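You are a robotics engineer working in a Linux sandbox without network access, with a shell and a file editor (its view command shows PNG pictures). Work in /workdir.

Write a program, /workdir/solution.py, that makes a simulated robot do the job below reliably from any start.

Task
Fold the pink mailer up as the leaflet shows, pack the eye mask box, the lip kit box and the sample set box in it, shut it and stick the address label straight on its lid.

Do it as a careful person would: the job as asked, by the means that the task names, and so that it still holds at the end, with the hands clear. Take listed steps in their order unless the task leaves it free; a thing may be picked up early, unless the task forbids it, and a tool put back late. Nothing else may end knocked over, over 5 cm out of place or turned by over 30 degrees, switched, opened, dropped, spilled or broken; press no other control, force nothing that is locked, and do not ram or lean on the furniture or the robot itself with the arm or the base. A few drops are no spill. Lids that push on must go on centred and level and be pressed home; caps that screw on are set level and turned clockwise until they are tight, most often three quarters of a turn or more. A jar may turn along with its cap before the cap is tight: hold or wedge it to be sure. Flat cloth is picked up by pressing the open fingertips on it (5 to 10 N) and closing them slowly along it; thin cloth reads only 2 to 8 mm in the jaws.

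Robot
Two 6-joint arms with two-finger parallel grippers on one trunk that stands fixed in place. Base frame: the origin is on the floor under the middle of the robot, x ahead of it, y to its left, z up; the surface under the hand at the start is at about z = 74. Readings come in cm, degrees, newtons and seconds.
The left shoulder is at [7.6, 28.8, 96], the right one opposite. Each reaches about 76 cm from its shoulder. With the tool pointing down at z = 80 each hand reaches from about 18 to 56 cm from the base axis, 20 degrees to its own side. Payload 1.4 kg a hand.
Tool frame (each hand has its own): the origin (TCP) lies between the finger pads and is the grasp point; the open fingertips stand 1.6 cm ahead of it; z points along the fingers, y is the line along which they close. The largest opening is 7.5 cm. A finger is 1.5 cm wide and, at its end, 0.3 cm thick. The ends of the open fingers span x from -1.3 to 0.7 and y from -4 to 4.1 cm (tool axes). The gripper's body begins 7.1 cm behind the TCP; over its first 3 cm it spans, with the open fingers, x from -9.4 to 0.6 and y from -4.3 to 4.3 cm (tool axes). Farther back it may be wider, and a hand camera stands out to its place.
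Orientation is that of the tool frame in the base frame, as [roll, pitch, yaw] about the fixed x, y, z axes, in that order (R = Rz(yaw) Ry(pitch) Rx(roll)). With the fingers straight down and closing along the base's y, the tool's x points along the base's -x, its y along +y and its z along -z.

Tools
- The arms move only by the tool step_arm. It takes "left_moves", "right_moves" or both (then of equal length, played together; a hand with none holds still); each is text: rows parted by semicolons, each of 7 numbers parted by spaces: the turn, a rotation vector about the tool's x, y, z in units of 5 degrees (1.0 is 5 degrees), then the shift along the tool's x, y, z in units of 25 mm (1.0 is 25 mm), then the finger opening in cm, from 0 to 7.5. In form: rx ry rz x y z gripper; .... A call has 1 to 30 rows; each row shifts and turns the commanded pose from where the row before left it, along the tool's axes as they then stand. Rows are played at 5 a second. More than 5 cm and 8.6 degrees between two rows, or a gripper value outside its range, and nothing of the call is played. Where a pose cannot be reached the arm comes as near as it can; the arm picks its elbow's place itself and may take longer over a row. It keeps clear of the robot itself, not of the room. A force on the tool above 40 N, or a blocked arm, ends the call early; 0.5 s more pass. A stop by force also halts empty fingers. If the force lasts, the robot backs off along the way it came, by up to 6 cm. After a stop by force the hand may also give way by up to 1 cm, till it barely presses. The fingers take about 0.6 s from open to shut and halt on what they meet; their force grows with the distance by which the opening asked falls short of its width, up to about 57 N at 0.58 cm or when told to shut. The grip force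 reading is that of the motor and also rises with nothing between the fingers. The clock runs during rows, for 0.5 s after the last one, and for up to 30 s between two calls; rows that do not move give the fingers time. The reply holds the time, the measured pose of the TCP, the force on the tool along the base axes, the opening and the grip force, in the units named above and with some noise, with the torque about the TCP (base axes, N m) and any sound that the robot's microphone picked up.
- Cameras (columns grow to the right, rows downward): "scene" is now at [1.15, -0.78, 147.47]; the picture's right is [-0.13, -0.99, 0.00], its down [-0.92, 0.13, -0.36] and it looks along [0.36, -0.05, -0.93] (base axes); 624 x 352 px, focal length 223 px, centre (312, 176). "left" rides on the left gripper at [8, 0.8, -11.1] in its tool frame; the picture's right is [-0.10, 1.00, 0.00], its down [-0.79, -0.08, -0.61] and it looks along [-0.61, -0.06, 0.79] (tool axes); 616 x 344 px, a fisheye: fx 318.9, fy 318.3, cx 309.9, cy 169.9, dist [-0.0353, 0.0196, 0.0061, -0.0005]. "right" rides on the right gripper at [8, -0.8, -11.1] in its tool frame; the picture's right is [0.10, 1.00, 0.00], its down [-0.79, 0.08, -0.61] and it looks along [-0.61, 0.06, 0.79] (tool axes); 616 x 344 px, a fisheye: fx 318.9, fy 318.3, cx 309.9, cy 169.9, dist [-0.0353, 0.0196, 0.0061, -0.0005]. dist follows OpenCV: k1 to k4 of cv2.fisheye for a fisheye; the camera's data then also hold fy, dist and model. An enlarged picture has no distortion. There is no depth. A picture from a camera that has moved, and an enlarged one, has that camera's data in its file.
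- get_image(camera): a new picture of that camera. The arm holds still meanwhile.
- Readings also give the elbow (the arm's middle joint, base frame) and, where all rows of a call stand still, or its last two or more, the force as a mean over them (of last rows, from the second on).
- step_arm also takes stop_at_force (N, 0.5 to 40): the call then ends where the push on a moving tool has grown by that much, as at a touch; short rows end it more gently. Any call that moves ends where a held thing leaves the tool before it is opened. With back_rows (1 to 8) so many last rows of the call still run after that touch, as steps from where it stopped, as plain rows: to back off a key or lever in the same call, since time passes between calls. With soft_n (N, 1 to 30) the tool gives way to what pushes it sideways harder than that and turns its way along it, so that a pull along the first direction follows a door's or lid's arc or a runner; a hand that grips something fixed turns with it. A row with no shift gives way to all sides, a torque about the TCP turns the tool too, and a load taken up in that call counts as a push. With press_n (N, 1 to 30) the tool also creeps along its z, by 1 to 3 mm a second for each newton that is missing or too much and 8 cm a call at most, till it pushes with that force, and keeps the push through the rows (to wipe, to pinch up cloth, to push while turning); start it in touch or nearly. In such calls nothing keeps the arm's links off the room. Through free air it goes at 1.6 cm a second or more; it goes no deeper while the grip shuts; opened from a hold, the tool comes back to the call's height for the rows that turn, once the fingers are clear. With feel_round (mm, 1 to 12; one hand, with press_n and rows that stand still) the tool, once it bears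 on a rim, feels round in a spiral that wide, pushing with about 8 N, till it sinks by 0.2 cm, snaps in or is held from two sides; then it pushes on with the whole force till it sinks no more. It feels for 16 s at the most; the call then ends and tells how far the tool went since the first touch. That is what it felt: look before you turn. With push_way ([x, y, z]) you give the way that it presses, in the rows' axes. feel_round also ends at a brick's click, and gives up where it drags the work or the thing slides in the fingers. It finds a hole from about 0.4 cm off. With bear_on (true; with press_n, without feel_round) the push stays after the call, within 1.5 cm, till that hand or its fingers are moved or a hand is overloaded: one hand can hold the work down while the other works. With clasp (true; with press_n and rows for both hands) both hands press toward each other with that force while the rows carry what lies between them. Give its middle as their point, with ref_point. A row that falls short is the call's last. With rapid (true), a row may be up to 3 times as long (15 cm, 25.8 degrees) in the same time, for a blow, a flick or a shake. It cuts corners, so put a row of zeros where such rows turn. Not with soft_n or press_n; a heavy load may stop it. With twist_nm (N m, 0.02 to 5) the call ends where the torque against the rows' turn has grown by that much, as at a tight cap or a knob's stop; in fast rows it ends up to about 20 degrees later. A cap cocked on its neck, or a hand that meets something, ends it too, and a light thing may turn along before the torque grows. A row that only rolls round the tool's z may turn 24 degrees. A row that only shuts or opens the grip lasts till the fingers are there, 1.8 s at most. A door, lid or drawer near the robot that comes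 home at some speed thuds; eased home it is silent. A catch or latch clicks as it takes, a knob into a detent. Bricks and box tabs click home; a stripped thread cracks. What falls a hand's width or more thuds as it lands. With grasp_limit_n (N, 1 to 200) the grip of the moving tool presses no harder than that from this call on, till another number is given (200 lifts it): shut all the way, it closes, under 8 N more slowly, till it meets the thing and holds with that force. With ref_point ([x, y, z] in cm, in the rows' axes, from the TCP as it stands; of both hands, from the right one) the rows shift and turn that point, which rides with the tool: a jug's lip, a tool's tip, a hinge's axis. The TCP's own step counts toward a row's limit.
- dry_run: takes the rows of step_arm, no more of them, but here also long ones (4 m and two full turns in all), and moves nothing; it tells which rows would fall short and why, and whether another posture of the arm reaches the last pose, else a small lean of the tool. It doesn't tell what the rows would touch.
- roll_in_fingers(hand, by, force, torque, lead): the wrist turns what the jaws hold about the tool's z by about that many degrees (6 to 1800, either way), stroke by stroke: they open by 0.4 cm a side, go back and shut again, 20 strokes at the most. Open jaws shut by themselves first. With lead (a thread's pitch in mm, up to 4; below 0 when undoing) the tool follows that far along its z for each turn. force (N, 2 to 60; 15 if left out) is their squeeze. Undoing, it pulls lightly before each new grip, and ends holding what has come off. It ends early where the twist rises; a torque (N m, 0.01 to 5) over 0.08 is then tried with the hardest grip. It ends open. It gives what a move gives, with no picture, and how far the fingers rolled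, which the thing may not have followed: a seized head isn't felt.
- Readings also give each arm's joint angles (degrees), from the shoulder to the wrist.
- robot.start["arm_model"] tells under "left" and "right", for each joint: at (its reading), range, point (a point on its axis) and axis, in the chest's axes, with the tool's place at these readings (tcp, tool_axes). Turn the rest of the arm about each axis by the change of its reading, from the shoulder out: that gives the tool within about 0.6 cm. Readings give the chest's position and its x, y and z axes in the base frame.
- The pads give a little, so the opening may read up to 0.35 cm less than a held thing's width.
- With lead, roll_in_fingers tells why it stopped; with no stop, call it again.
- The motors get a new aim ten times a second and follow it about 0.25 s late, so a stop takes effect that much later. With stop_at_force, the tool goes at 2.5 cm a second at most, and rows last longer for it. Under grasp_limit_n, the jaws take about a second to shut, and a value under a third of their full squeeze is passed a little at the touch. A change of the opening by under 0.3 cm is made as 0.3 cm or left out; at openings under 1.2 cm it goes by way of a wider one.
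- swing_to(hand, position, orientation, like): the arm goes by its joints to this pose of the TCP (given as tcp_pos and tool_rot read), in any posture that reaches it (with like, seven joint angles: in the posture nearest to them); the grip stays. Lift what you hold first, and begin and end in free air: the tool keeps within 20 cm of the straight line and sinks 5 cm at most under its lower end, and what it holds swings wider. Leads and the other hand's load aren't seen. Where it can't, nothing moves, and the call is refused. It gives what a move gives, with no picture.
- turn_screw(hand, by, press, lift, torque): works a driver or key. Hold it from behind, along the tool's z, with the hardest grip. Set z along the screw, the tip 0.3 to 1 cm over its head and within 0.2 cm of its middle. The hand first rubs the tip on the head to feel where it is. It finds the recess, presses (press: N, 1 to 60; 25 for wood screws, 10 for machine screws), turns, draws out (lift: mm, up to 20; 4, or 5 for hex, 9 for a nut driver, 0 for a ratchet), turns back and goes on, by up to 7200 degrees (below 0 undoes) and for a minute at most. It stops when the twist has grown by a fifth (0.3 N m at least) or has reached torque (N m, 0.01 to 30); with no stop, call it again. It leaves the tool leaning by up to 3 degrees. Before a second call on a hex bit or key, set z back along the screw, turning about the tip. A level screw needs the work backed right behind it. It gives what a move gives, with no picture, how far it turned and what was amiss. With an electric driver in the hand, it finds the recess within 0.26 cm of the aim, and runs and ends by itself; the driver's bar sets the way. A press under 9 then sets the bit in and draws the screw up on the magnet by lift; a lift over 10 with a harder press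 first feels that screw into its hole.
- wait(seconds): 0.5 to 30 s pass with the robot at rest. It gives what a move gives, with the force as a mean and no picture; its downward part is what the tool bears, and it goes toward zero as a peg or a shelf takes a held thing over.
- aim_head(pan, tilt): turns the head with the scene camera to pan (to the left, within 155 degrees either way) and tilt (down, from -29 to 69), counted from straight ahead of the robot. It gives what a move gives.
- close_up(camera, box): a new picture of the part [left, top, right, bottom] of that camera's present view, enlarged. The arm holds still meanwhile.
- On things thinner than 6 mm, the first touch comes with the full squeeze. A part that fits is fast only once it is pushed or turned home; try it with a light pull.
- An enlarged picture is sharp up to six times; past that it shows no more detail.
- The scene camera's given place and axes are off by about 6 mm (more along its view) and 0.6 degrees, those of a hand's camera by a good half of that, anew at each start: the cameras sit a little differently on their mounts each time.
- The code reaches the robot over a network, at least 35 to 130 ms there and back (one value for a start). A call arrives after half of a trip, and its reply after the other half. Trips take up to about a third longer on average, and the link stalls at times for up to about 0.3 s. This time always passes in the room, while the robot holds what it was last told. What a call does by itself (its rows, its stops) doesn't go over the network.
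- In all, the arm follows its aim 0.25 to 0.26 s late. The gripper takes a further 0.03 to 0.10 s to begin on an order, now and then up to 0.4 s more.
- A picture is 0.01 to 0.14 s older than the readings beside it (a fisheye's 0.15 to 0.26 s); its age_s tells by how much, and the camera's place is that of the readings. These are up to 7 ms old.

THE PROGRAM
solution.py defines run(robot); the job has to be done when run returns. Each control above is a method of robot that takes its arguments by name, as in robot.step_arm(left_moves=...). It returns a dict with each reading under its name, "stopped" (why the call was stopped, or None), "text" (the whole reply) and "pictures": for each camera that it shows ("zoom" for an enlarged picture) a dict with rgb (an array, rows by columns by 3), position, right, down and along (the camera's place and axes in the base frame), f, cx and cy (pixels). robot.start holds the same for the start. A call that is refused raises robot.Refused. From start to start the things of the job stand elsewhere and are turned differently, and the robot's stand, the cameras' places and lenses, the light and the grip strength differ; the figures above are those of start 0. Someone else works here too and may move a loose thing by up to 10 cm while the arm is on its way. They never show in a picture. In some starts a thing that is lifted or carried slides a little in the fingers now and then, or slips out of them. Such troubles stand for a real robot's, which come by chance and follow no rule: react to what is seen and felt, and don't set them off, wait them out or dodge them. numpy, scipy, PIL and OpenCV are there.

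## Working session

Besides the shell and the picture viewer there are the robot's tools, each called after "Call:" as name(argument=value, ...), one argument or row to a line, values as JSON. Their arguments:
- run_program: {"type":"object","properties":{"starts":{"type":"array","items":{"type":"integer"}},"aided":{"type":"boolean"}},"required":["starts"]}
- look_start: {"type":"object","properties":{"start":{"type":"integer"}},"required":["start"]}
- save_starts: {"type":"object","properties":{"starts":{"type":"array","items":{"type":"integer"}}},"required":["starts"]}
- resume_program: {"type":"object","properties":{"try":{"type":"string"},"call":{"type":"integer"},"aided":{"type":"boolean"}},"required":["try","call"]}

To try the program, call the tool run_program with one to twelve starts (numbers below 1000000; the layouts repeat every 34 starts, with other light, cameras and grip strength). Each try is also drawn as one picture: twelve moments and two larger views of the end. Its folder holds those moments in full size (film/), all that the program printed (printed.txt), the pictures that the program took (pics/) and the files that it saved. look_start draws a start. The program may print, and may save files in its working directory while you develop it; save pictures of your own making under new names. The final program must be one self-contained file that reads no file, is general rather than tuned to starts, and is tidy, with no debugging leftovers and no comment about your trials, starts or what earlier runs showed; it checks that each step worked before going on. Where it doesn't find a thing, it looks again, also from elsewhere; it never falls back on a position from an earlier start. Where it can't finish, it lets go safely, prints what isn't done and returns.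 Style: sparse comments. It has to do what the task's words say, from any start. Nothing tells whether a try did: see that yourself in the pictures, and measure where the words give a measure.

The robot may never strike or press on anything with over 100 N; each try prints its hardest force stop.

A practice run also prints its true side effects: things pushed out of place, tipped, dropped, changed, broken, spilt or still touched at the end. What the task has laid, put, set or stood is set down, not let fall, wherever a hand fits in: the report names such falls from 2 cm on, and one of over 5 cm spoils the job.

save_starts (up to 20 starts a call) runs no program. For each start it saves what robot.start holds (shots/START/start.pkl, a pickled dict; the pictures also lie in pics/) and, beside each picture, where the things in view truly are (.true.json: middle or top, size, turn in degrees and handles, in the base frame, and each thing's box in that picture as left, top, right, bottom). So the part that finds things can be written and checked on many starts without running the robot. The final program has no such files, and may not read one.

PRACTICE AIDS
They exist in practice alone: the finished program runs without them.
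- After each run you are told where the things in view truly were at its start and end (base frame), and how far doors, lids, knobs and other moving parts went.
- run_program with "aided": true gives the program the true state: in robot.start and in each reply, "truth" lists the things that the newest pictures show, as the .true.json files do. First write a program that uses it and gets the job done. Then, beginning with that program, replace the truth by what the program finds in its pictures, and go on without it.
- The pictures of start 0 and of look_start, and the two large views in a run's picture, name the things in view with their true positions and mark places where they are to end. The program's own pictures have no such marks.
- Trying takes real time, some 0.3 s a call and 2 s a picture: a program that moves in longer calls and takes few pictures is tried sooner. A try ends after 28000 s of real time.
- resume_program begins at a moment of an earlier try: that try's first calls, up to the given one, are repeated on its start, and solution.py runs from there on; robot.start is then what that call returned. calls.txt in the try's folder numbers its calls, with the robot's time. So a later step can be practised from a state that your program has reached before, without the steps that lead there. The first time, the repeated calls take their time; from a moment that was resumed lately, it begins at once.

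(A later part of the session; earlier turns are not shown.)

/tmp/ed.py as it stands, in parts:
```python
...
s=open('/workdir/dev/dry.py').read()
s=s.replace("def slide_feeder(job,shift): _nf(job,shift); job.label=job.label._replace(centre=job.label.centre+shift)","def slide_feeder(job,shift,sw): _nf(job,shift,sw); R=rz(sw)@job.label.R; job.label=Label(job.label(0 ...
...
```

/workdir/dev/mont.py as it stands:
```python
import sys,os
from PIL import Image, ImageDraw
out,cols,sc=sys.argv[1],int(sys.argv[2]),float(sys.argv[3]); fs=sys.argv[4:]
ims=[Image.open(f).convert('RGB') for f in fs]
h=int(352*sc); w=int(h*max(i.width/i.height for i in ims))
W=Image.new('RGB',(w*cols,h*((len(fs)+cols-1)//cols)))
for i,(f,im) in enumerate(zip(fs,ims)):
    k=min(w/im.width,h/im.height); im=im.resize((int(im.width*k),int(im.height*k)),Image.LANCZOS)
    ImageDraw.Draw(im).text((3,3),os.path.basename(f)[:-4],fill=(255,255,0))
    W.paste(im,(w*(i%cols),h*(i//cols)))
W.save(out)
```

View /workdir/runs/106_start108/film.png

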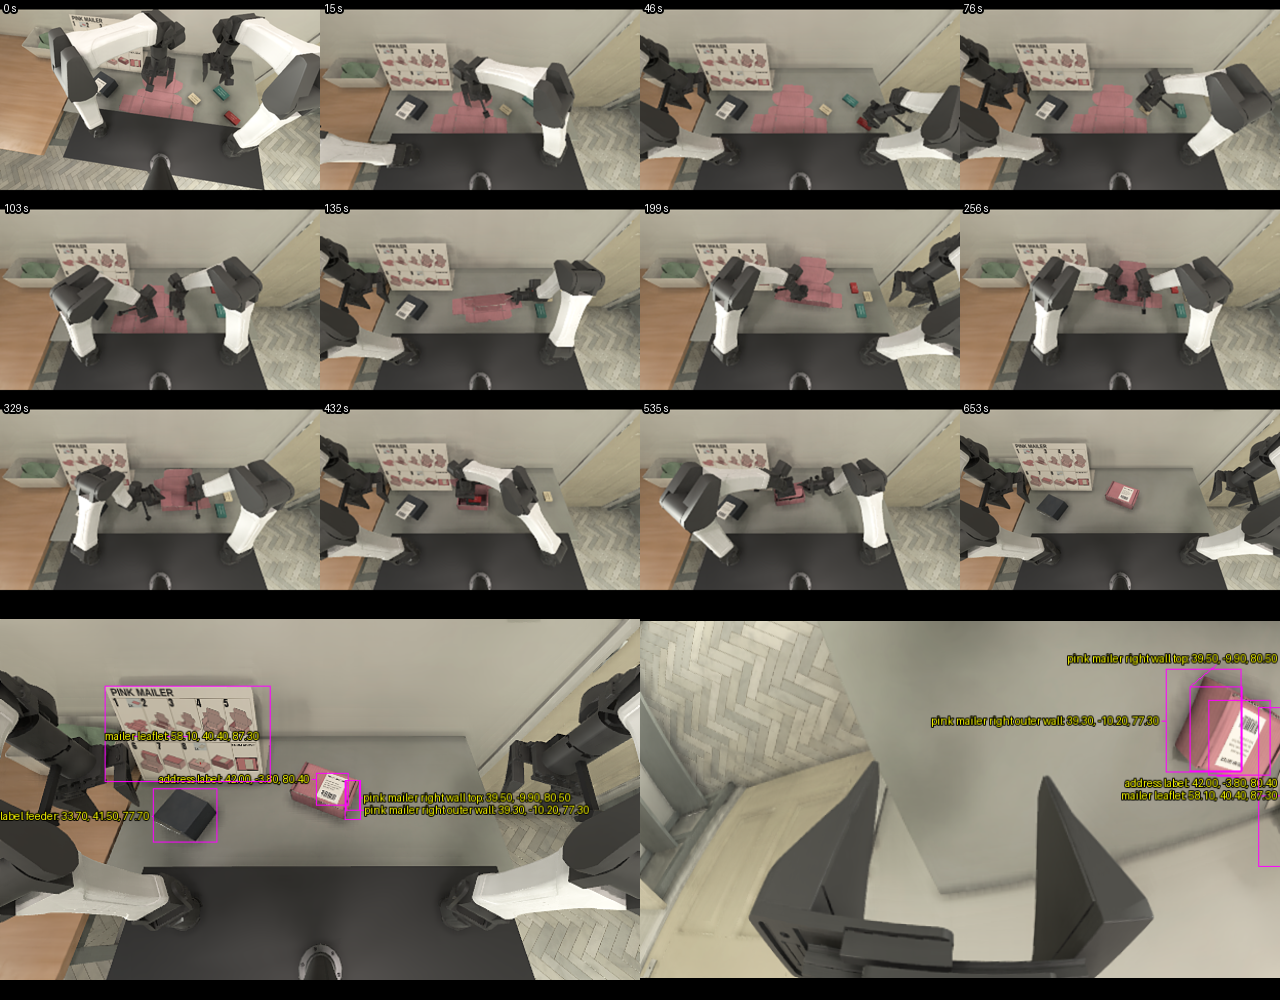

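```bash
cd /workdir && for d in runs/095_* runs/105_*; do echo $d $(grep "left over sample" $d/log.txt | cut -c28-) $(grep "SEE.*laid" $d/log.txt | grep -oE "wingR=[0-9.]+") $(grep "PEEK.* free" $d/log.txt | grep -oE "(lid|wingR)=[0-9.]+"); done | awk 'NF>2'; sed -n 1,45p src/d_model.py; cat dev/q.py; python - <<'E'
import cv2,numpy as np
f=['runs/106_start108/pics/%s.png'%n for n in ('253_zoom','274_zoom','283_zoom')]+['runs/106_start106/pics/%s.png'%n for n in ('265_zoom','272_zoom','287_zoom')]
I=[cv2.resize(cv2.imread(x),(624,352)) for x in f]
cv2.imwrite('m1.png',np.vstack([np.hstack(I[:3]),np.hstack(I[3:])]))
E
```

```text
runs/095_start0 0.89 [-0.36 2.41 0.84] lid=68.6 wingR=103.3
runs/095_start20 0.77 [54.05 19.73 0.76] wingR=103.3 lid=65.6 wingR=103.3
runs/095_start23 0.66 [61.05 10.13 0.74] wingR=172.0 lid=65.5 wingR=142.6
runs/095_start32 0.67 [61.39 4.75 0.74] wingR=103.3 lid=66.5 wingR=103.3
runs/095_start33 1.0 [-0.69 2.13 0.85] wingR=103.3 lid=66.1 wingR=103.3
runs/095_start39 0.98 [-0.79 2.12 0.82] wingR=103.1 lid=67.2 wingR=103.3
runs/095_start45 0.62 [56.65 6.67 0.66] wingR=103.1 lid=68.6 wingR=103.3
runs/095_start46 0.69 [52.07 3.75 0.7 ] wingR=103.1 lid=66.5 wingR=103.3
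runs/105_start21 1.0 [-0.15 2.6 0.82] wingR=103.2 lid=65.7 wingR=103.4
runs/105_start22 1.0 [-0.29 1.78 0.83] wingR=103.3 lid=66.3 wingR=103.3
runs/105_start24 0.68 [51.53 12.89 0.76] wingR=103.1 lid=64 wingR=103.4
runs/105_start25 1.0 [-0.44 1.64 0.82] wingR=103.1 lid=67.1 wingR=103.3
runs/105_start26 0.62 [60.28 16.46 0.76] wingR=103.3 lid=64.2 wingR=103.3
runs/105_start27 0.73 [45.96 12.36 0.88] wingR=103.1 lid=66.3 wingR=103.3
runs/105_start30 0.64 [61.36 11.16 0.86] wingR=103.3 lid=66.5 wingR=103.3
runs/105_start50 0.72 [61.83 10.44 0.79] wingR=103.1 lid=64.7 wingR=103.3
runs/105_start62 0.69 [61.23 10.08 0.73] wingR=103.1 lid=65.9 wingR=103.3
runs/105_start63 1.0 [-0.08 1.65 0.82] wingR=103.1 lid=66.4 wingR=103.3
runs/105_start65 0.99 [-0.19 2.21 0.81] wingR=103.0 lid=65.4 wingR=103.3
runs/105_start71 1.0 [-0.09 2.31 0.83] wingR=103.2 lid=67.9 wingR=103.3
# The blank in flat coordinates: u along the floor, v towards the lid, z up from the table.
CARD = 0.3
WALL = 6.3


def _panels():
    ear = [(8.98, 6.25), (14.1, 6.25), (14.42, 6.6), (14.42, 10.4), (12.0, 11.72), (8.98, 11.98)]
    wing = [(8.18, 12.4), (9.3, 12.7), (10.4, 13.35), (11.5, 14.35), (12.5, 15.7), (13.5, 17.3),
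            (13.5, 21.25), (8.18, 23.0)]
    tuck = [(7.72, 23.64), (7.72, 27.3), (7.55, 28.1), (7.1, 28.75), (6.5, 29.17), (5.7, 29.32)]

    def flip(outline, a, b=1):
        return [(a * u, b * v) for u, v in outline]

    def both(outline):
        return outline + flip(outline, -1)[::-1]

    # name: parent, point on the crease, its axis, outline
    out = {"floor": (None, (0, 0), (1, 0), both([(9.33, -5.9), (9.33, 5.9)])),
           "front": ("floor", (0, -5.9), (-1, 0),
                     both([(9.0, -5.9), (9.0, -12.12), (1.05, -12.12), (0.85, -11.5), (0.35, -11.1)])),
           "back": ("floor", (0, 5.9), (1, 0), both([(9.0, 5.9), (9.0, 12.19)])),
           "lid": ("back", (0, 12.19), (1, 0), both([(8.18, 12.19), (8.18, 23.64)])),
           "tuck": ("lid", (0, 23.64), (1, 0), both(tuck))}
    for side, k in (("R", 1), ("L", -1)):
        for name, parent, u, outline in (
                ("outer", "floor", 9.33, [(9.33, -6.0), (15.63, -6.0), (15.63, 6.0), (9.33, 6.0)]),
                ("top", "outer" + side, 15.63, [(15.63, -5.6), (16.31, -5.6), (16.31, 5.6), (15.63, 5.6)]),
                ("inner", "top" + side, 16.31, [(16.31, -5.6), (22.42, -5.3), (22.42, 5.3), (16.31, 5.6)]),
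                ("earF", "front", 8.98, flip(ear, 1, -1)), ("earB", "back", 8.98, ear), ("wing", "lid", 8.18, wing)):
            out[name + side] = (parent, (u * k, 0), (0, -k), flip(outline, k))
    return out


PANELS = _panels()
NAMES = list(PANELS)
CORNERS = np.cumsum([0] + [len(panel[3]) for panel in PANELS.values()])


def _carries():
    """carries[i, j]: the crease of panel i moves panel j."""
    out = np.eye(len(NAMES), dtype=bool)
    for j, name in enumerate(NAMES[1:], 1):
        out[:, j] |= out[:, NAMES.index(PANELS[name][0])]
    return out
# usage: q.py cols scale run:call run:fNNN ...  -> m1.png
import sys,os
sys.argv, a = sys.argv[:1], sys.argv[1:]
exec(open('/workdir/dev/env.py').read())
fs=[]; run=None
for t in a[2:]:
    if ':' in t: run,t=t.split(':'); run=run.replace('_','_start') if 'start' not in run else run
    fs.append(f"runs/{run}/fit{int(t[1:]):03d}.jpg" if t[0]=='f' else picfile(run,int(t)))
os.system(f"cd /workdir; python dev/mont.py m1.png {a[0]} {a[1]} "+" ".join(fs))
```

View /workdir/m1.png

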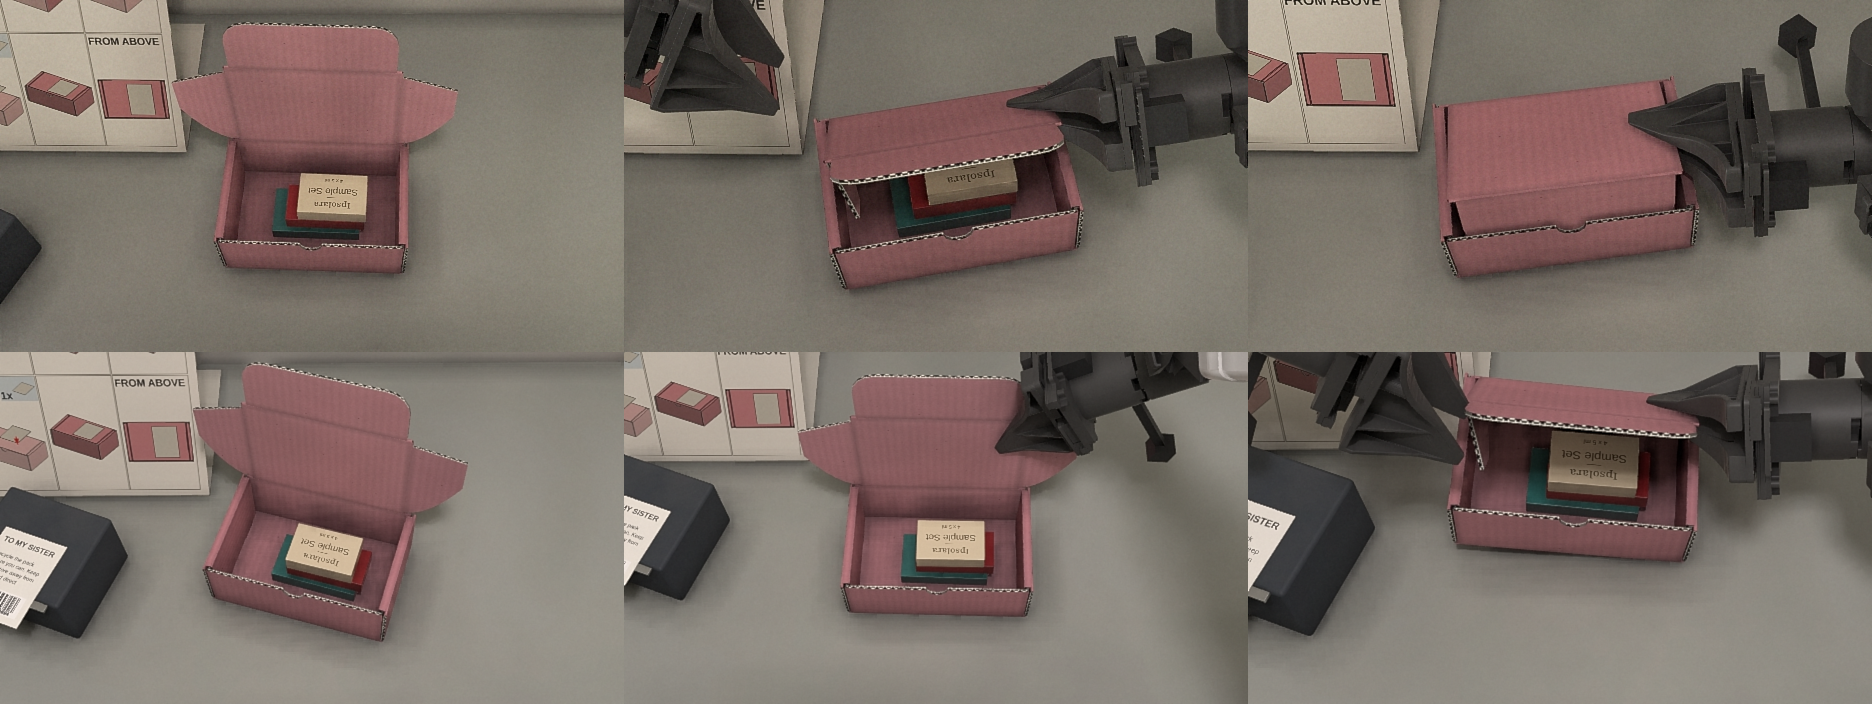

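```bash
cd /workdir && wc -l src/*.py && cat src/g_cartons.py
```

```text
   123 src/a_geo.py
   354 src/b_arm.py
    86 src/c_view.py
   170 src/d_model.py
   245 src/e_fit.py
    82 src/e_gcartons.py
    77 src/e_hlabel.py
    35 src/e_iroom.py
   141 src/f_job.py
    53 src/g_ashove.py
   144 src/g_cartons.py
   396 src/h_walls.py
   114 src/i_sides.py
   187 src/j_lid.py
   217 src/k_label.py
     1 src/y_run.py
    32 src/z_run.py
  2457 total
def locate_carton(job, name):
    job.cartons[name] = job.find(name, lambda view: find_carton(view, name, job.table), V(44, -27, TABLE), 48, 0.7)


def carton_way(job, carton, goal, vias=(), cant=np.eye(3)):
    """Poses from over a carton, by its grasp and the via points, to its goal; None where the arm cannot do it."""
    arm, opening = job.right, min(carton.size[1] + 2.2, 7.5)
    blocks = job.wall + job.m.blocks("lid", "tuck", "wingR", "outerR", "front")
    start, end = (c.points((0, 0, -1)) + 0.35 * Z for c in (carton, goal))
    stops = [start + 2.8 * Z, *(vias or [end + 2.8 * Z])]
    best = (0.0, None)
    for along, lean in [(along, lean) for along in (0, -2, 2) for lean in (15, 25, 5, 35, -8, 42, -20)]:
        def grasp(point, heading, grip=0, cant=np.eye(3)):
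            return at(point + along * rz(heading)[:, 0], cant @ ori(heading, lean), grip)

        for heading in carton.yaw + V(0, 180):
            first = grasp(start, heading, opening)
            begin = [first.back(4.5).moved(1.5 * Z), first]
            if arm.rate(begin) < 0:
                continue
            for change in wrap(goal.yaw - heading, 180) + V(0, 180, -180):
                way = begin + [grasp(stops[0] + t * (stops[1] - stops[0]), heading + t * change) for t in np.linspace(0, 1, 6)]
                way += [grasp(point, heading + change, 0, cant) for point in (*stops[2:], end)]
                room = min(arm.rate(way, blocks), 2.0) - abs(change) / 600 - abs(along) / 5
                best = max(best, (room + 0.7 if room > -0.5 and arm.rate(way) > 0.3 else 0, way), key=lambda option: option[0])
        if best[0] > 2.2:
            break
    return best[1]


def rake_carton(job, carton):
    """Drag a carton that cannot be grasped towards the middle of the arm's reach, with the fingertips behind or on it."""
    arm, out = job.right, unit((carton.centre - V(42, -32, 0)) * (1, 1, 0))
    behind = carton.points((0, 0, -1)) + (((carton.rim() - carton.centre) @ out).max() + 2.3) * out + 0.4 * Z
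    for point, press in ((behind, 0), (behind - 1.3 * out, 0), (carton.points((0, 0, 1)), 7)):
        for tilt in (42, 16, -12, -25):
            pose = at(point, ori(bearing(point - arm.points[0]), tilt), 3.5)
            way = [pose.moved(3.5 * Z), *[pose.moved(-t * out).pushing(-press * Z) for t in (0, 9)], pose.moved(-8 * out + 6 * Z)]
            if arm.rate(way, job.wall) > 1.0 and arm.joints_for(pose)[0][2] < STIFF_ELBOW:
                job.rig.go(arm, way[0].freely(), *way[1:], speed=1.5)
                return


def move_carton(job, name, goal, *route):
    """Set a carton down at its goal; False if it has to be looked for again."""
    rig, arm, carton = job.rig, job.right, job.cartons[name]
    for _ in range(3):
        way = carton_way(job, carton, goal, *route)
        if not way:
            print("   RAKE", carton)  #D
            rake_carton(job, carton)
            return False
        rig.go(arm, way[0].freely(), way[0], way[0])
        found, share = refit_carton(rig.hand_view(arm), carton)
        print("   carton", carton.centre, round(carton.yaw), found.centre, round(found.yaw), round(share, 2))  #D
        if share < 0.5:
            return False
        moved = np.linalg.norm(found.centre - carton.centre) > 2 or abs(wrap(found.yaw - carton.yaw, 180)) > 12
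        job.cartons[name] = carton = found
        if not moved:
            break
    way = carton_way(job, carton, goal, *route)
    if moved or not way:
        return False

    def held():
        print("   held", arm.opening, carton.size[1], rig.reply["right_gripper_force"])  #D
        return abs(arm.opening - carton.size[1] + 0.1) < 0.6

    rig.go(arm, way[1].moved(2.8 * Z), way[1], speed=1.5)
    rig.go(arm, *[way[1].opened(0)] * 6, grasp_limit_n=12)
    for part in (way[2:-1], [way[-1].moved(0.5 * Z)]):
        if not held():
            rig.grip(arm, min(arm.opening + 1.2, 7.5))
            return False
        rig.go(arm, *part, speed=2)
    rest, free = way[-1].moved(-0.15 * Z), carton.size[1] + 1.2
    rig.go(arm, rest, speed=0.4)
    arrived = held()
    rig.go(arm, *[rest.opened(free)] * 3, way[-2].opened(free).back(0 if route else 3), grasp_limit_n=200)
    job.cartons[name] = goal
    return arrived


def parking_place(job, carton, limit):
    """A free spot on the table to the right of the limit, if possible one that the arm can take it to, or None."""
    low, spots = job.table.centre - job.table.half, []
    others = [other.block for other in job.cartons.values() if other.name != carton.name] + job.m.blocks()
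    for y in np.arange(limit - carton.size[1] / 2 - 1, low[1] + 3.5, -1.5):
        for x in np.arange(max(low[0] + 6, 32), 57):
            spot = Carton(carton.name, V(x, y, TABLE + carton.size[2] / 2), 0.0)
            if distance(others, spot.rim()).min() > 2.5 and np.hypot(x - 6, y + 30) < 52:
                spots += [spot] * all(np.linalg.norm(spot.centre - other.centre) > 6 for other in spots)
    return next((spot for spot in spots[:4] if carton_way(job, carton, spot)), spots and spots[0])


def clear_cartons(job):
    """Put the cartons that lie where the blank will be folded aside."""
    limit = min(job.left_y - 25, job.shift[1] - (29 if abs(wrap(job.m.yaw + 100)) < 50 else 33))
    for name in sorted(job.cartons, key=lambda name: job.cartons[name].centre[1]):
        for _ in range(4):
            carton = job.cartons[name]
            spot = carton.rim()[:, 1].max() > limit + 0.5 and parking_place(job, carton, limit)
            if not spot or move_carton(job, name, spot):
                break
            job.park(job.right)
            locate_carton(job, name)


def in_mailer(job, carton):
    """Whether a carton that was found as if it stood on the table is in the mailer, where it shows farther back."""
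    u, v, _ = job.m.local(carton.centre)
    return abs(u) < 9 and -6 < v < 8


def pack(job):
    """Stack the cartons in the middle of the mailer, the largest first."""
    rig, level = job.rig, TABLE + CARD
    for name, (size, *_) in Carton.KINDS.items():
        for _ in range(6):
            job.park(job.right)
            job.look(dict(lid=2, wingL=4, wingR=6, tuck=2))
            locate_carton(job, name)
            m = job.m
            if in_mailer(job, job.cartons[name]):
                break
            goal = Carton(name, V(*m(0, 0.3)[:2], level + size[2] / 2 + 0.3), m.yaw)
            if move_carton(job, name, goal, [m(23, -2, 3.5), m(18, -1, 9), m(0, -0.2, 9)], turn(6 * m.R[:, 0])):
                rig.go(job.right, job.right.goal.moved(2 * Z - 5 * m.R[:, 1]))
                break
        else:
            raise Failed(f"the {name} could not be packed")
        del job.cartons[name]
        level += size[2]
    job.park(job.right)
    job.look(dict(lid=2, wingL=4, wingR=6, tuck=2))
    view = rig.scene_view(V(44, -20, TABLE), 48)
    for name in Carton.KINDS:
        carton, share = find_carton(view, name, job.table)
        print("   left over", name, round(share, 2), job.m.local(carton.centre))  #D
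        if share > 0.8 and not in_mailer(job, carton):
            raise Failed(f"the {name} is not in the mailer")
```

```bash
cd /workdir && cat src/j_lid.py && cat src/i_sides.py
```

```text
WING_PINCH = {1: (5.0, 2.6, 12), -1: (6.8, 3.6, 30)}


def lid_pose(m, side, height, depth, lean, grip, off=0.0):
    """Fingers in the lid's plane, coming from that side and leaning towards its crease."""
    R, (c, s) = m.frame("lid"), cs(lean)
    point = m.on("lid", side * (8.18 - depth), 12.19 + height, CARD / 2 + off)
    return at(point, tool(R @ V(-side * c, -s, 0), side * R[:, 2]), grip)


def wing_pinch(m, side, grip=0):
    return lid_pose(m, side, *WING_PINCH[side], grip, 0.35)


def wing_way(m, side):
    """Poses in which one finger pushes a wing right round, while the other passes behind the lid."""
    pinch, name = wing_pinch(m, side, 1.8), "wing" + "LR"[side > 0]

    def tip(angle, grip=7.5, radius=3.8):
        bent = m.bent(**{name: angle})
        push = np.interp(angle, (-20, 20, 120, 155), (0, 2, 2, 0)) * bent.frame(name)[:, 2]
        return at(bent.on(name, side * (8.18 + radius), 12.69 + WING_PINCH[side][0], -0.3), pinch.R, grip, side, push)

    return [tip(-40).back(5).freely(), *map(tip, range(-40, 141, 20)), tip(155, 7.5, 4.0), tip(160, 2.4, 3.8), pinch]


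def tuck_pose(m, lid, tuck, grip=None):
    """The left hand astride the tuck flap's crease, one fingertip on the lid and one on the flap."""
    m, (c, s) = m.bent(lid=lid, tuck=tuck), cs(20)
    a, b = m.on("lid", -3, 19.64, 0), m.on("tuck", -3, 27.64, 0)
    R = tool(c * np.cross(m.R[:, 0], unit(b - a)) + s * m.R[:, 0], a - b)
    return at(a, R, grip or np.linalg.norm(b - a), 1)


def hold_lid(job):
    rig, arm = job.rig, job.right
    for _ in range(3):
        wide = lid_pose(job.m, 1, 7, 2.6, 30, 5, -0.3)
        rig.go(arm, wide.back(11).freely(), wide.back(7))
        if job.look(dict(back=1, lid=3, wingL=4, wingR=6, tuck=2)) > 2.5:
            continue
        rig.go(arm, lid_pose(job.m, 1, 7, 2.6, 30, 5, -0.3), lid_pose(job.m, 1, 7, 2.6, 30, 2.5))
        if rig.grip(arm, 0) > PINCHED:
            return
        release(job, arm, opening=5, back=11)
    raise Failed("the lid was missed")


def fold_wing(job, side):
    """Fold a wing of the lid and pinch it flat, while the other hand holds the lid."""
    rig, arm, name = job.rig, job.arm(side), "wing" + "LR"[side > 0]
    rig.go(arm.other, arm.other.goal.pushing(-6 * Z))
    for _ in range(3):
        way = wing_way(job.m, side)
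        rig.go(arm, *way[:2])
        rig.go(arm, *way[2:], speed=1.5)
        rig.grip(arm, 0, 30)
        print("   wing", side, arm.opening)  #D
        peek(job, arm, "pinched")  #D
        if arm.opening > DOUBLE:
            job.m = job.m.bent(**{name: 170})
            return
        release(job, arm, opening=4, back=8)
        job.m = job.m.bent(**{name: 40})
        job.look({"lid": 3, name: 20})
    raise Failed("a wing of the lid could not be folded")


def fold_wings(job):
    """Crease both wings; ends with the right one pinched against the lid."""
    def room(m):
        least = min(job.arm(side).rate(wing_way(m, side)[:3], job.fixtures()) for side in (-1, 1))
        return min(least, 2.5) - apart(m, job.m) / 10

    hold_lid(job)
    places = [Mailer.lying(x, y, yaw, job.m.angles) for x in (36, 37.5, 39) for y in (0, 2, 4) for yaw in (-91, -87, -83)]
    place = max([job.m, *places], key=room)
    print("   plan wings", place.t[:2], round(place.yaw), round(room(place), 1))  #D
    if place is not job.m:
        carry_box(job, job.right, *place.t[:2], place.yaw, dict(lid=3), 0)
    fold_wing(job, -1)
    release(job, job.right, opening=4, back=10)
    fold_wing(job, 1)
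    job.rig.call("wait", seconds=2)
    release(job, job.left, opening=4, back=9)
    job.m = job.m.bent(wingL=103)


def lower_lid(job):
    """Fold the tuck flap with the left hand and lower the lid by its wing till the flap is behind the front wall."""
    rig, left, right = job.rig, job.left, job.right
    job.look(dict(lid=5, tuck=2 + job.m["tuck"] / 8, wingL=8), half=24)
    lid = job.m["lid"] + 2
    m, (along, behind, _) = job.m.bent(lid=lid), job.m.R.T
    astride, hold = tuck_pose(m, lid, 118), right.goal.pushing(-behind - 2 * Z)

    def tip(angle, force=2.4, grip=7.5):
        bent = m.bent(tuck=angle)
        return at(bent.on("tuck", -3, 23.64 + np.interp(angle, (50, 114), (4.8, 4.0)), -0.1),
                  turn(along * np.interp(angle, (0, 90), (-25, 0))) @ astride.R, grip, -1, force * bent.frame("tuck")[:, 2])

    def lowered(angle):
        hinge = m.on("lid", 0, 12.19)
        return hold.carried(Block(hinge, np.eye(3), None), Block(hinge, turn(along * (angle - lid)), None))

    rig.go(left, tip(-30, 0).back(5).freely(), tip(-30, 0))
    rig.go(left, tip(-10, 0), *map(tip, range(0, 46, 15)), speed=1)
    rig.move({left: [*map(tip, range(60, 106, 15)), tip(114, 2.4, astride.grip + 0.6)], right: [hold]}, speed=1)
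    rig.go(left, astride.pushing(1.5 * behind), speed=1)
    peek(job, left, "astride")  #D
    rig.move({left: [tuck_pose(m, angle, 118).pushing(1.5 * behind) for angle in (56, 61, 66, 68)],
              right: [lowered(angle) for angle in (57, 63, 69, 73)]}, speed=0.5, spin=3, together=True)
    peek(job, left, "low")  #D
    job.m = m.bent(lid=69, tuck=100)
    rig.go(left, left.goal.back(3), left.goal.back(6), left.rest, speed=1.5)
    peek(job, right, "in")  #D
    job.look(dict(lid=4), half=24)
    if shows_front_rim(job):
        return True
    rig.go(right, *[lowered(angle) for angle in (66, 59, lid)], speed=1, spin=4)
    job.m = job.m.bent(lid=lid - 2, tuck=64)
    return False


def shows_front_rim(job):
    """Whether the cut top edge of the front wall is in sight, so that the tuck flap does not lie over it."""
    m = job.m
    view = job.rig.scene_view(m(0, -3, 6), 20)
    rim = np.array([[m(u, v - 5.9, 6.37) for u in np.r_[-6:-1.9:0.25, 2:6.1:0.25]] for v in np.linspace(-0.6, 0.6, 9)])
    share = view.sample(Silhouette(view, m).dashes, view.px(rim)).mean(1).max()
    print("   rim", NCALL[0], round(share, 2), brief(truth(job.rig.reply)))  #D
    return share > 0.3


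def lid_press(m, angle, force=0.0):
    """The left hand with one fingertip on the lid by its crease and the other nearer its front."""
    m, (c, s) = m.bent(lid=angle), cs(30)
    a, b, inward = m.on("lid", -4, 13.6, 0), m.on("lid", -2.3, 20.2, 0), m.frame("lid")[:, 2]
    R = tool(c * inward + s * np.cross(inward, unit(a - b)), a - b)
    return at(a, R, np.linalg.norm(a - b), 1, force * unit(inward - Z))


def lid_is_shut(job):
    """Whether the right hand's camera shows no card just above the walls."""
    rig, m = job.rig, job.m
    pose = looking_at(m(0, -2, 7), side_tool(m, 1, 55, 0), 28)
    rig.go(job.right, pose.freely(), pose)
    view = rig.hand_view(job.right)
    m = fit_mailer([view], m, 0.5, 1.5).mailer
    above = m.t + np.mgrid[-7.5:0:0.5, -4.5:-2:0.5, 8:9.1:0.5].reshape(3, -1).T @ m.R.T
    above = above[m.first_hit(view.eye, above - 0.6 * Z)[0] < 0]
    share = (view.sample(view.red, view.px(above)[None]) > 0.25).mean() if len(above) else 0
    print("   lid", NCALL[0], len(above), round(share, 2), brief(truth(job.rig.reply)))  #D
    job.park(job.right)
    return share < 0.5


def tuck_in(job):
    """Lower the lid with its wings and tuck flap inside the walls, and press it shut."""
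    rig, left, right, first = job.rig, job.left, job.right, job.m
    m = Mailer.lying(42, 7, -76, first.angles)
    rig.go(right, *[wing_pinch(first.towards(m, t), 1).moved(0.8 * Z) for t in (0, 0.5, 1)],
           *[wing_pinch(m.bent(lid=a), 1) for a in (0, 10, 20, 30, 40, 52)], speed=1.5, spin=5)
    job.m = m.bent(lid=49)
    if not any(lower_lid(job) for _ in range(3)):
        raise Failed("the tuck flap did not go in")
    m, hold = job.m, lid_press(job.m, 66)
    rig.go(left, hold.back(6).freely(), hold.back(1), lid_press(m, 66, 8), speed=1)
    peek(job, left, "held")  #D
    loose = right.goal.moved(-0.6 * right.goal.R[:, 1]).opened(1.9)
    rig.go(right, *[loose] * 3, loose.back(5), speed=0.8)
    peek(job, left, "free")  #D
    job.park(right)
    for seconds in (3, 20):
        rig.go(left, *[lid_press(m, angle, 8) for angle in range(int(job.m["lid"]) + 3, 97, 3)], speed=0.7, spin=3)
        peek(job, left, "pressed")  #D
        rig.call("wait", seconds=seconds)
        rig.go(left, lid_press(m, 90).back(1.5), lid_press(m, 90).back(7), left.rest, speed=2)
        job.m = m.bent(lid=90, tuck=90, wingL=100, wingR=100)
        job.look(shift=2, spin=6, half=24)
        if lid_is_shut(job) and shows_front_rim(job):
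            return
        m = job.m = job.m.bent(lid=68)
        rig.go(left, lid_press(m, 68).back(6).freely(), lid_press(m, 68), speed=1)
    raise Failed("the lid did not stay shut")


def carry_box(job, arm, x, y, yaw, free, press=5):
    """Carry the mailer by the pinch that the arm has on it and press it on the table; False if it has strayed."""
    m, pose = job.m, arm.pose.opened(0)
    goal = Mailer.lying(x, y, yaw, m.angles)
    there = pose.carried(m, goal)
    job.rig.go(arm, pose.moved(1.5 * Z), there.moved(1.5 * Z), there.pushing(-press * Z), speed=1.5)
    job.m = goal
    return job.look(free) < 2.8


def flap_pose(m, side, u, z, grip, tilt, lean):
    """The inner fingertip at that place in the middle of a side flap."""
    return at(m(side * u, -0.3, z), side_tool(m, side, tilt, lean), grip, side)


def flap_approach(m, side):
    under = flap_pose(m, side, 20, 1.8, 0, 52, 10)
    return [under.moved(4.0 * side * m.R[:, 0] + height * Z) for height in (8, 1.5)] + [under]


def side_pose(m, side, grip, tilt=0, height=1.5):
    """A pinch of the folded side wall from above."""
    return at(m(side * 8.95, -0.3, height), side_tool(m, side, tilt, 25), grip)


def roll_side(job, side):
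    """Roll a side flap over the ears and squeeze it till its tabs click into the floor; False if they do not."""
    rig, m, arm, end = job.rig, job.m, job.arm(side), "LR"[side > 0]
    holder, hold = arm.other, arm.other.goal
    aside = at(hold.p + hold.R @ TIP, turn(-5 * side * m.R[:, 1]) @ hold.R, 0, push=hold.push)
    above, *under = flap_approach(m, side)

    def poses(*places):
        return [flap_pose(m, side, *place) for place in places]

    rig.move({holder: [aside.moved(4 * Z)], arm: [above.freely()]}, speed=1.5)
    rig.go(arm, *under)
    see(job, "lifted")  #D
    rig.move({holder: [hold], arm: poses((19.2, 4.2, 0, 52, 12))}, speed=1.0, together=True)
    see(job, "under")  #D
    over = poses((17.1, 7.7, 0, 52, 14), (13.7, 10.2, 1, 52, 16), (10.2, 11, 4, 52, 18), (7.8, 10.4, 6.5, 54, 20),
                 (6.5, 8.8, 7, 56, 20), (6.5, 7.2, 6.6, 58, 20), (6.9, 6, 6, 60, 20))
    rig.go(arm, *over[:-1], over[-1].pushing(-5 * Z), speed=1.5)
    peek(job, arm, "pressed")  #D
    clicks = rig.clicks
    for pose in poses((5.6, 5.2, 6, 40, 22), (5, 3.8, 5.6, 20, 24), (5.6, 2.4, 4.4, 5, 25), (6.6, 1.7, 3.2, 0, 25), (7.9, 1.6, 1.6, 0, 25)):
        rig.go(arm, pose, speed=1.0, spin=5)
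    peek(job, arm, "low")  #D
    for _ in range(4):
        rig.go(arm, *[side_pose(m, side, 0)] * 3, grasp_limit_n=200)
        print("   squeezed", arm.opening)  #D
        if not DOUBLE < arm.opening < 2.5:
            break
        rig.move({arm: [side_pose(m, side, 0, -11).pushing(-9 * Z)], holder: [aside]}, spin=3, together=True)
        rig.go(arm, side_pose(m, side, 1.5, -11), side_pose(m, side, 2.2, -11))
        rig.move({arm: [side_pose(m, side, 2.2)], holder: [hold]}, together=True)
        peek(job, arm, "open")  #D
        if rig.clicks > clicks:
            job.m = m.bent(**{"outer" + end: 90, "top" + end: 85, "inner" + end: 95})
            return True
    release(job, arm, opening=5, back=10)
    job.m = m.bent(**{"outer" + end: 45, "top" + end: 45, "inner" + end: 20})
    job.park(arm)
    job.look({"outer" + end: 13, "top" + end: 13, "inner" + end: 8})
    return False


def left_side(job):
    for _ in range(6):
        if carry_box(job, job.right, 39, job.left_y, -88, dict(front=13, back=4, lid=1)) and min(job.m["front"], job.m["back"]) > 81:
            fold_ears(job, -1, 85, (6, 20))
            if walls_upright(job) and roll_side(job, -1):
                return
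        if not walls_upright(job):
            regain_walls(job)
            clamp_walls(job)
    raise Failed("the left wall did not click home")


def hold_left_wall(job):
    for _ in range(3):
        pinch = side_pose(job.m, -1, 0, height=2.5)
        if job.left.opening > 2.5:
            job.rig.go(job.left, pinch.opened(3).back(8).freely())
        job.rig.go(job.left, pinch.opened(3), *[pinch] * 3, speed=2)
        print("   left wall", job.left.opening)  #D
        if DOUBLE < job.left.opening < 1.4:
            return
        release(job, job.left, opening=4, back=9)
        job.park(job.left)
        job.look(dict(front=2, back=4, lid=1), shift=2, spin=6)
    raise Failed("the left wall was missed")


def right_side(job):
    hold_left_wall(job)
    release(job, job.right, back=9)
    job.park(job.right)
    job.look(dict(front=2, back=4, lid=1))
    for _ in range(4):
        if job.left.opening < DOUBLE:
            release(job, job.left, opening=4, back=9)
            job.look(dict(front=2, back=4, lid=1), shift=2, spin=6)
            hold_left_wall(job)
        carry_box(job, job.left, 39, 3, -92, dict(front=2, back=4, lid=1, earBR=8, earFR=8))
        fold_ears(job, 1, 80)
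        if job.left.opening > DOUBLE and roll_side(job, 1):
            release(job, job.left, job.right, back=9)
            job.park(job.left, job.right)
            job.look(dict(front=1, back=4, lid=2, wingL=4, wingR=6, tuck=2))
            return
    raise Failed("the right wall did not click home")
```

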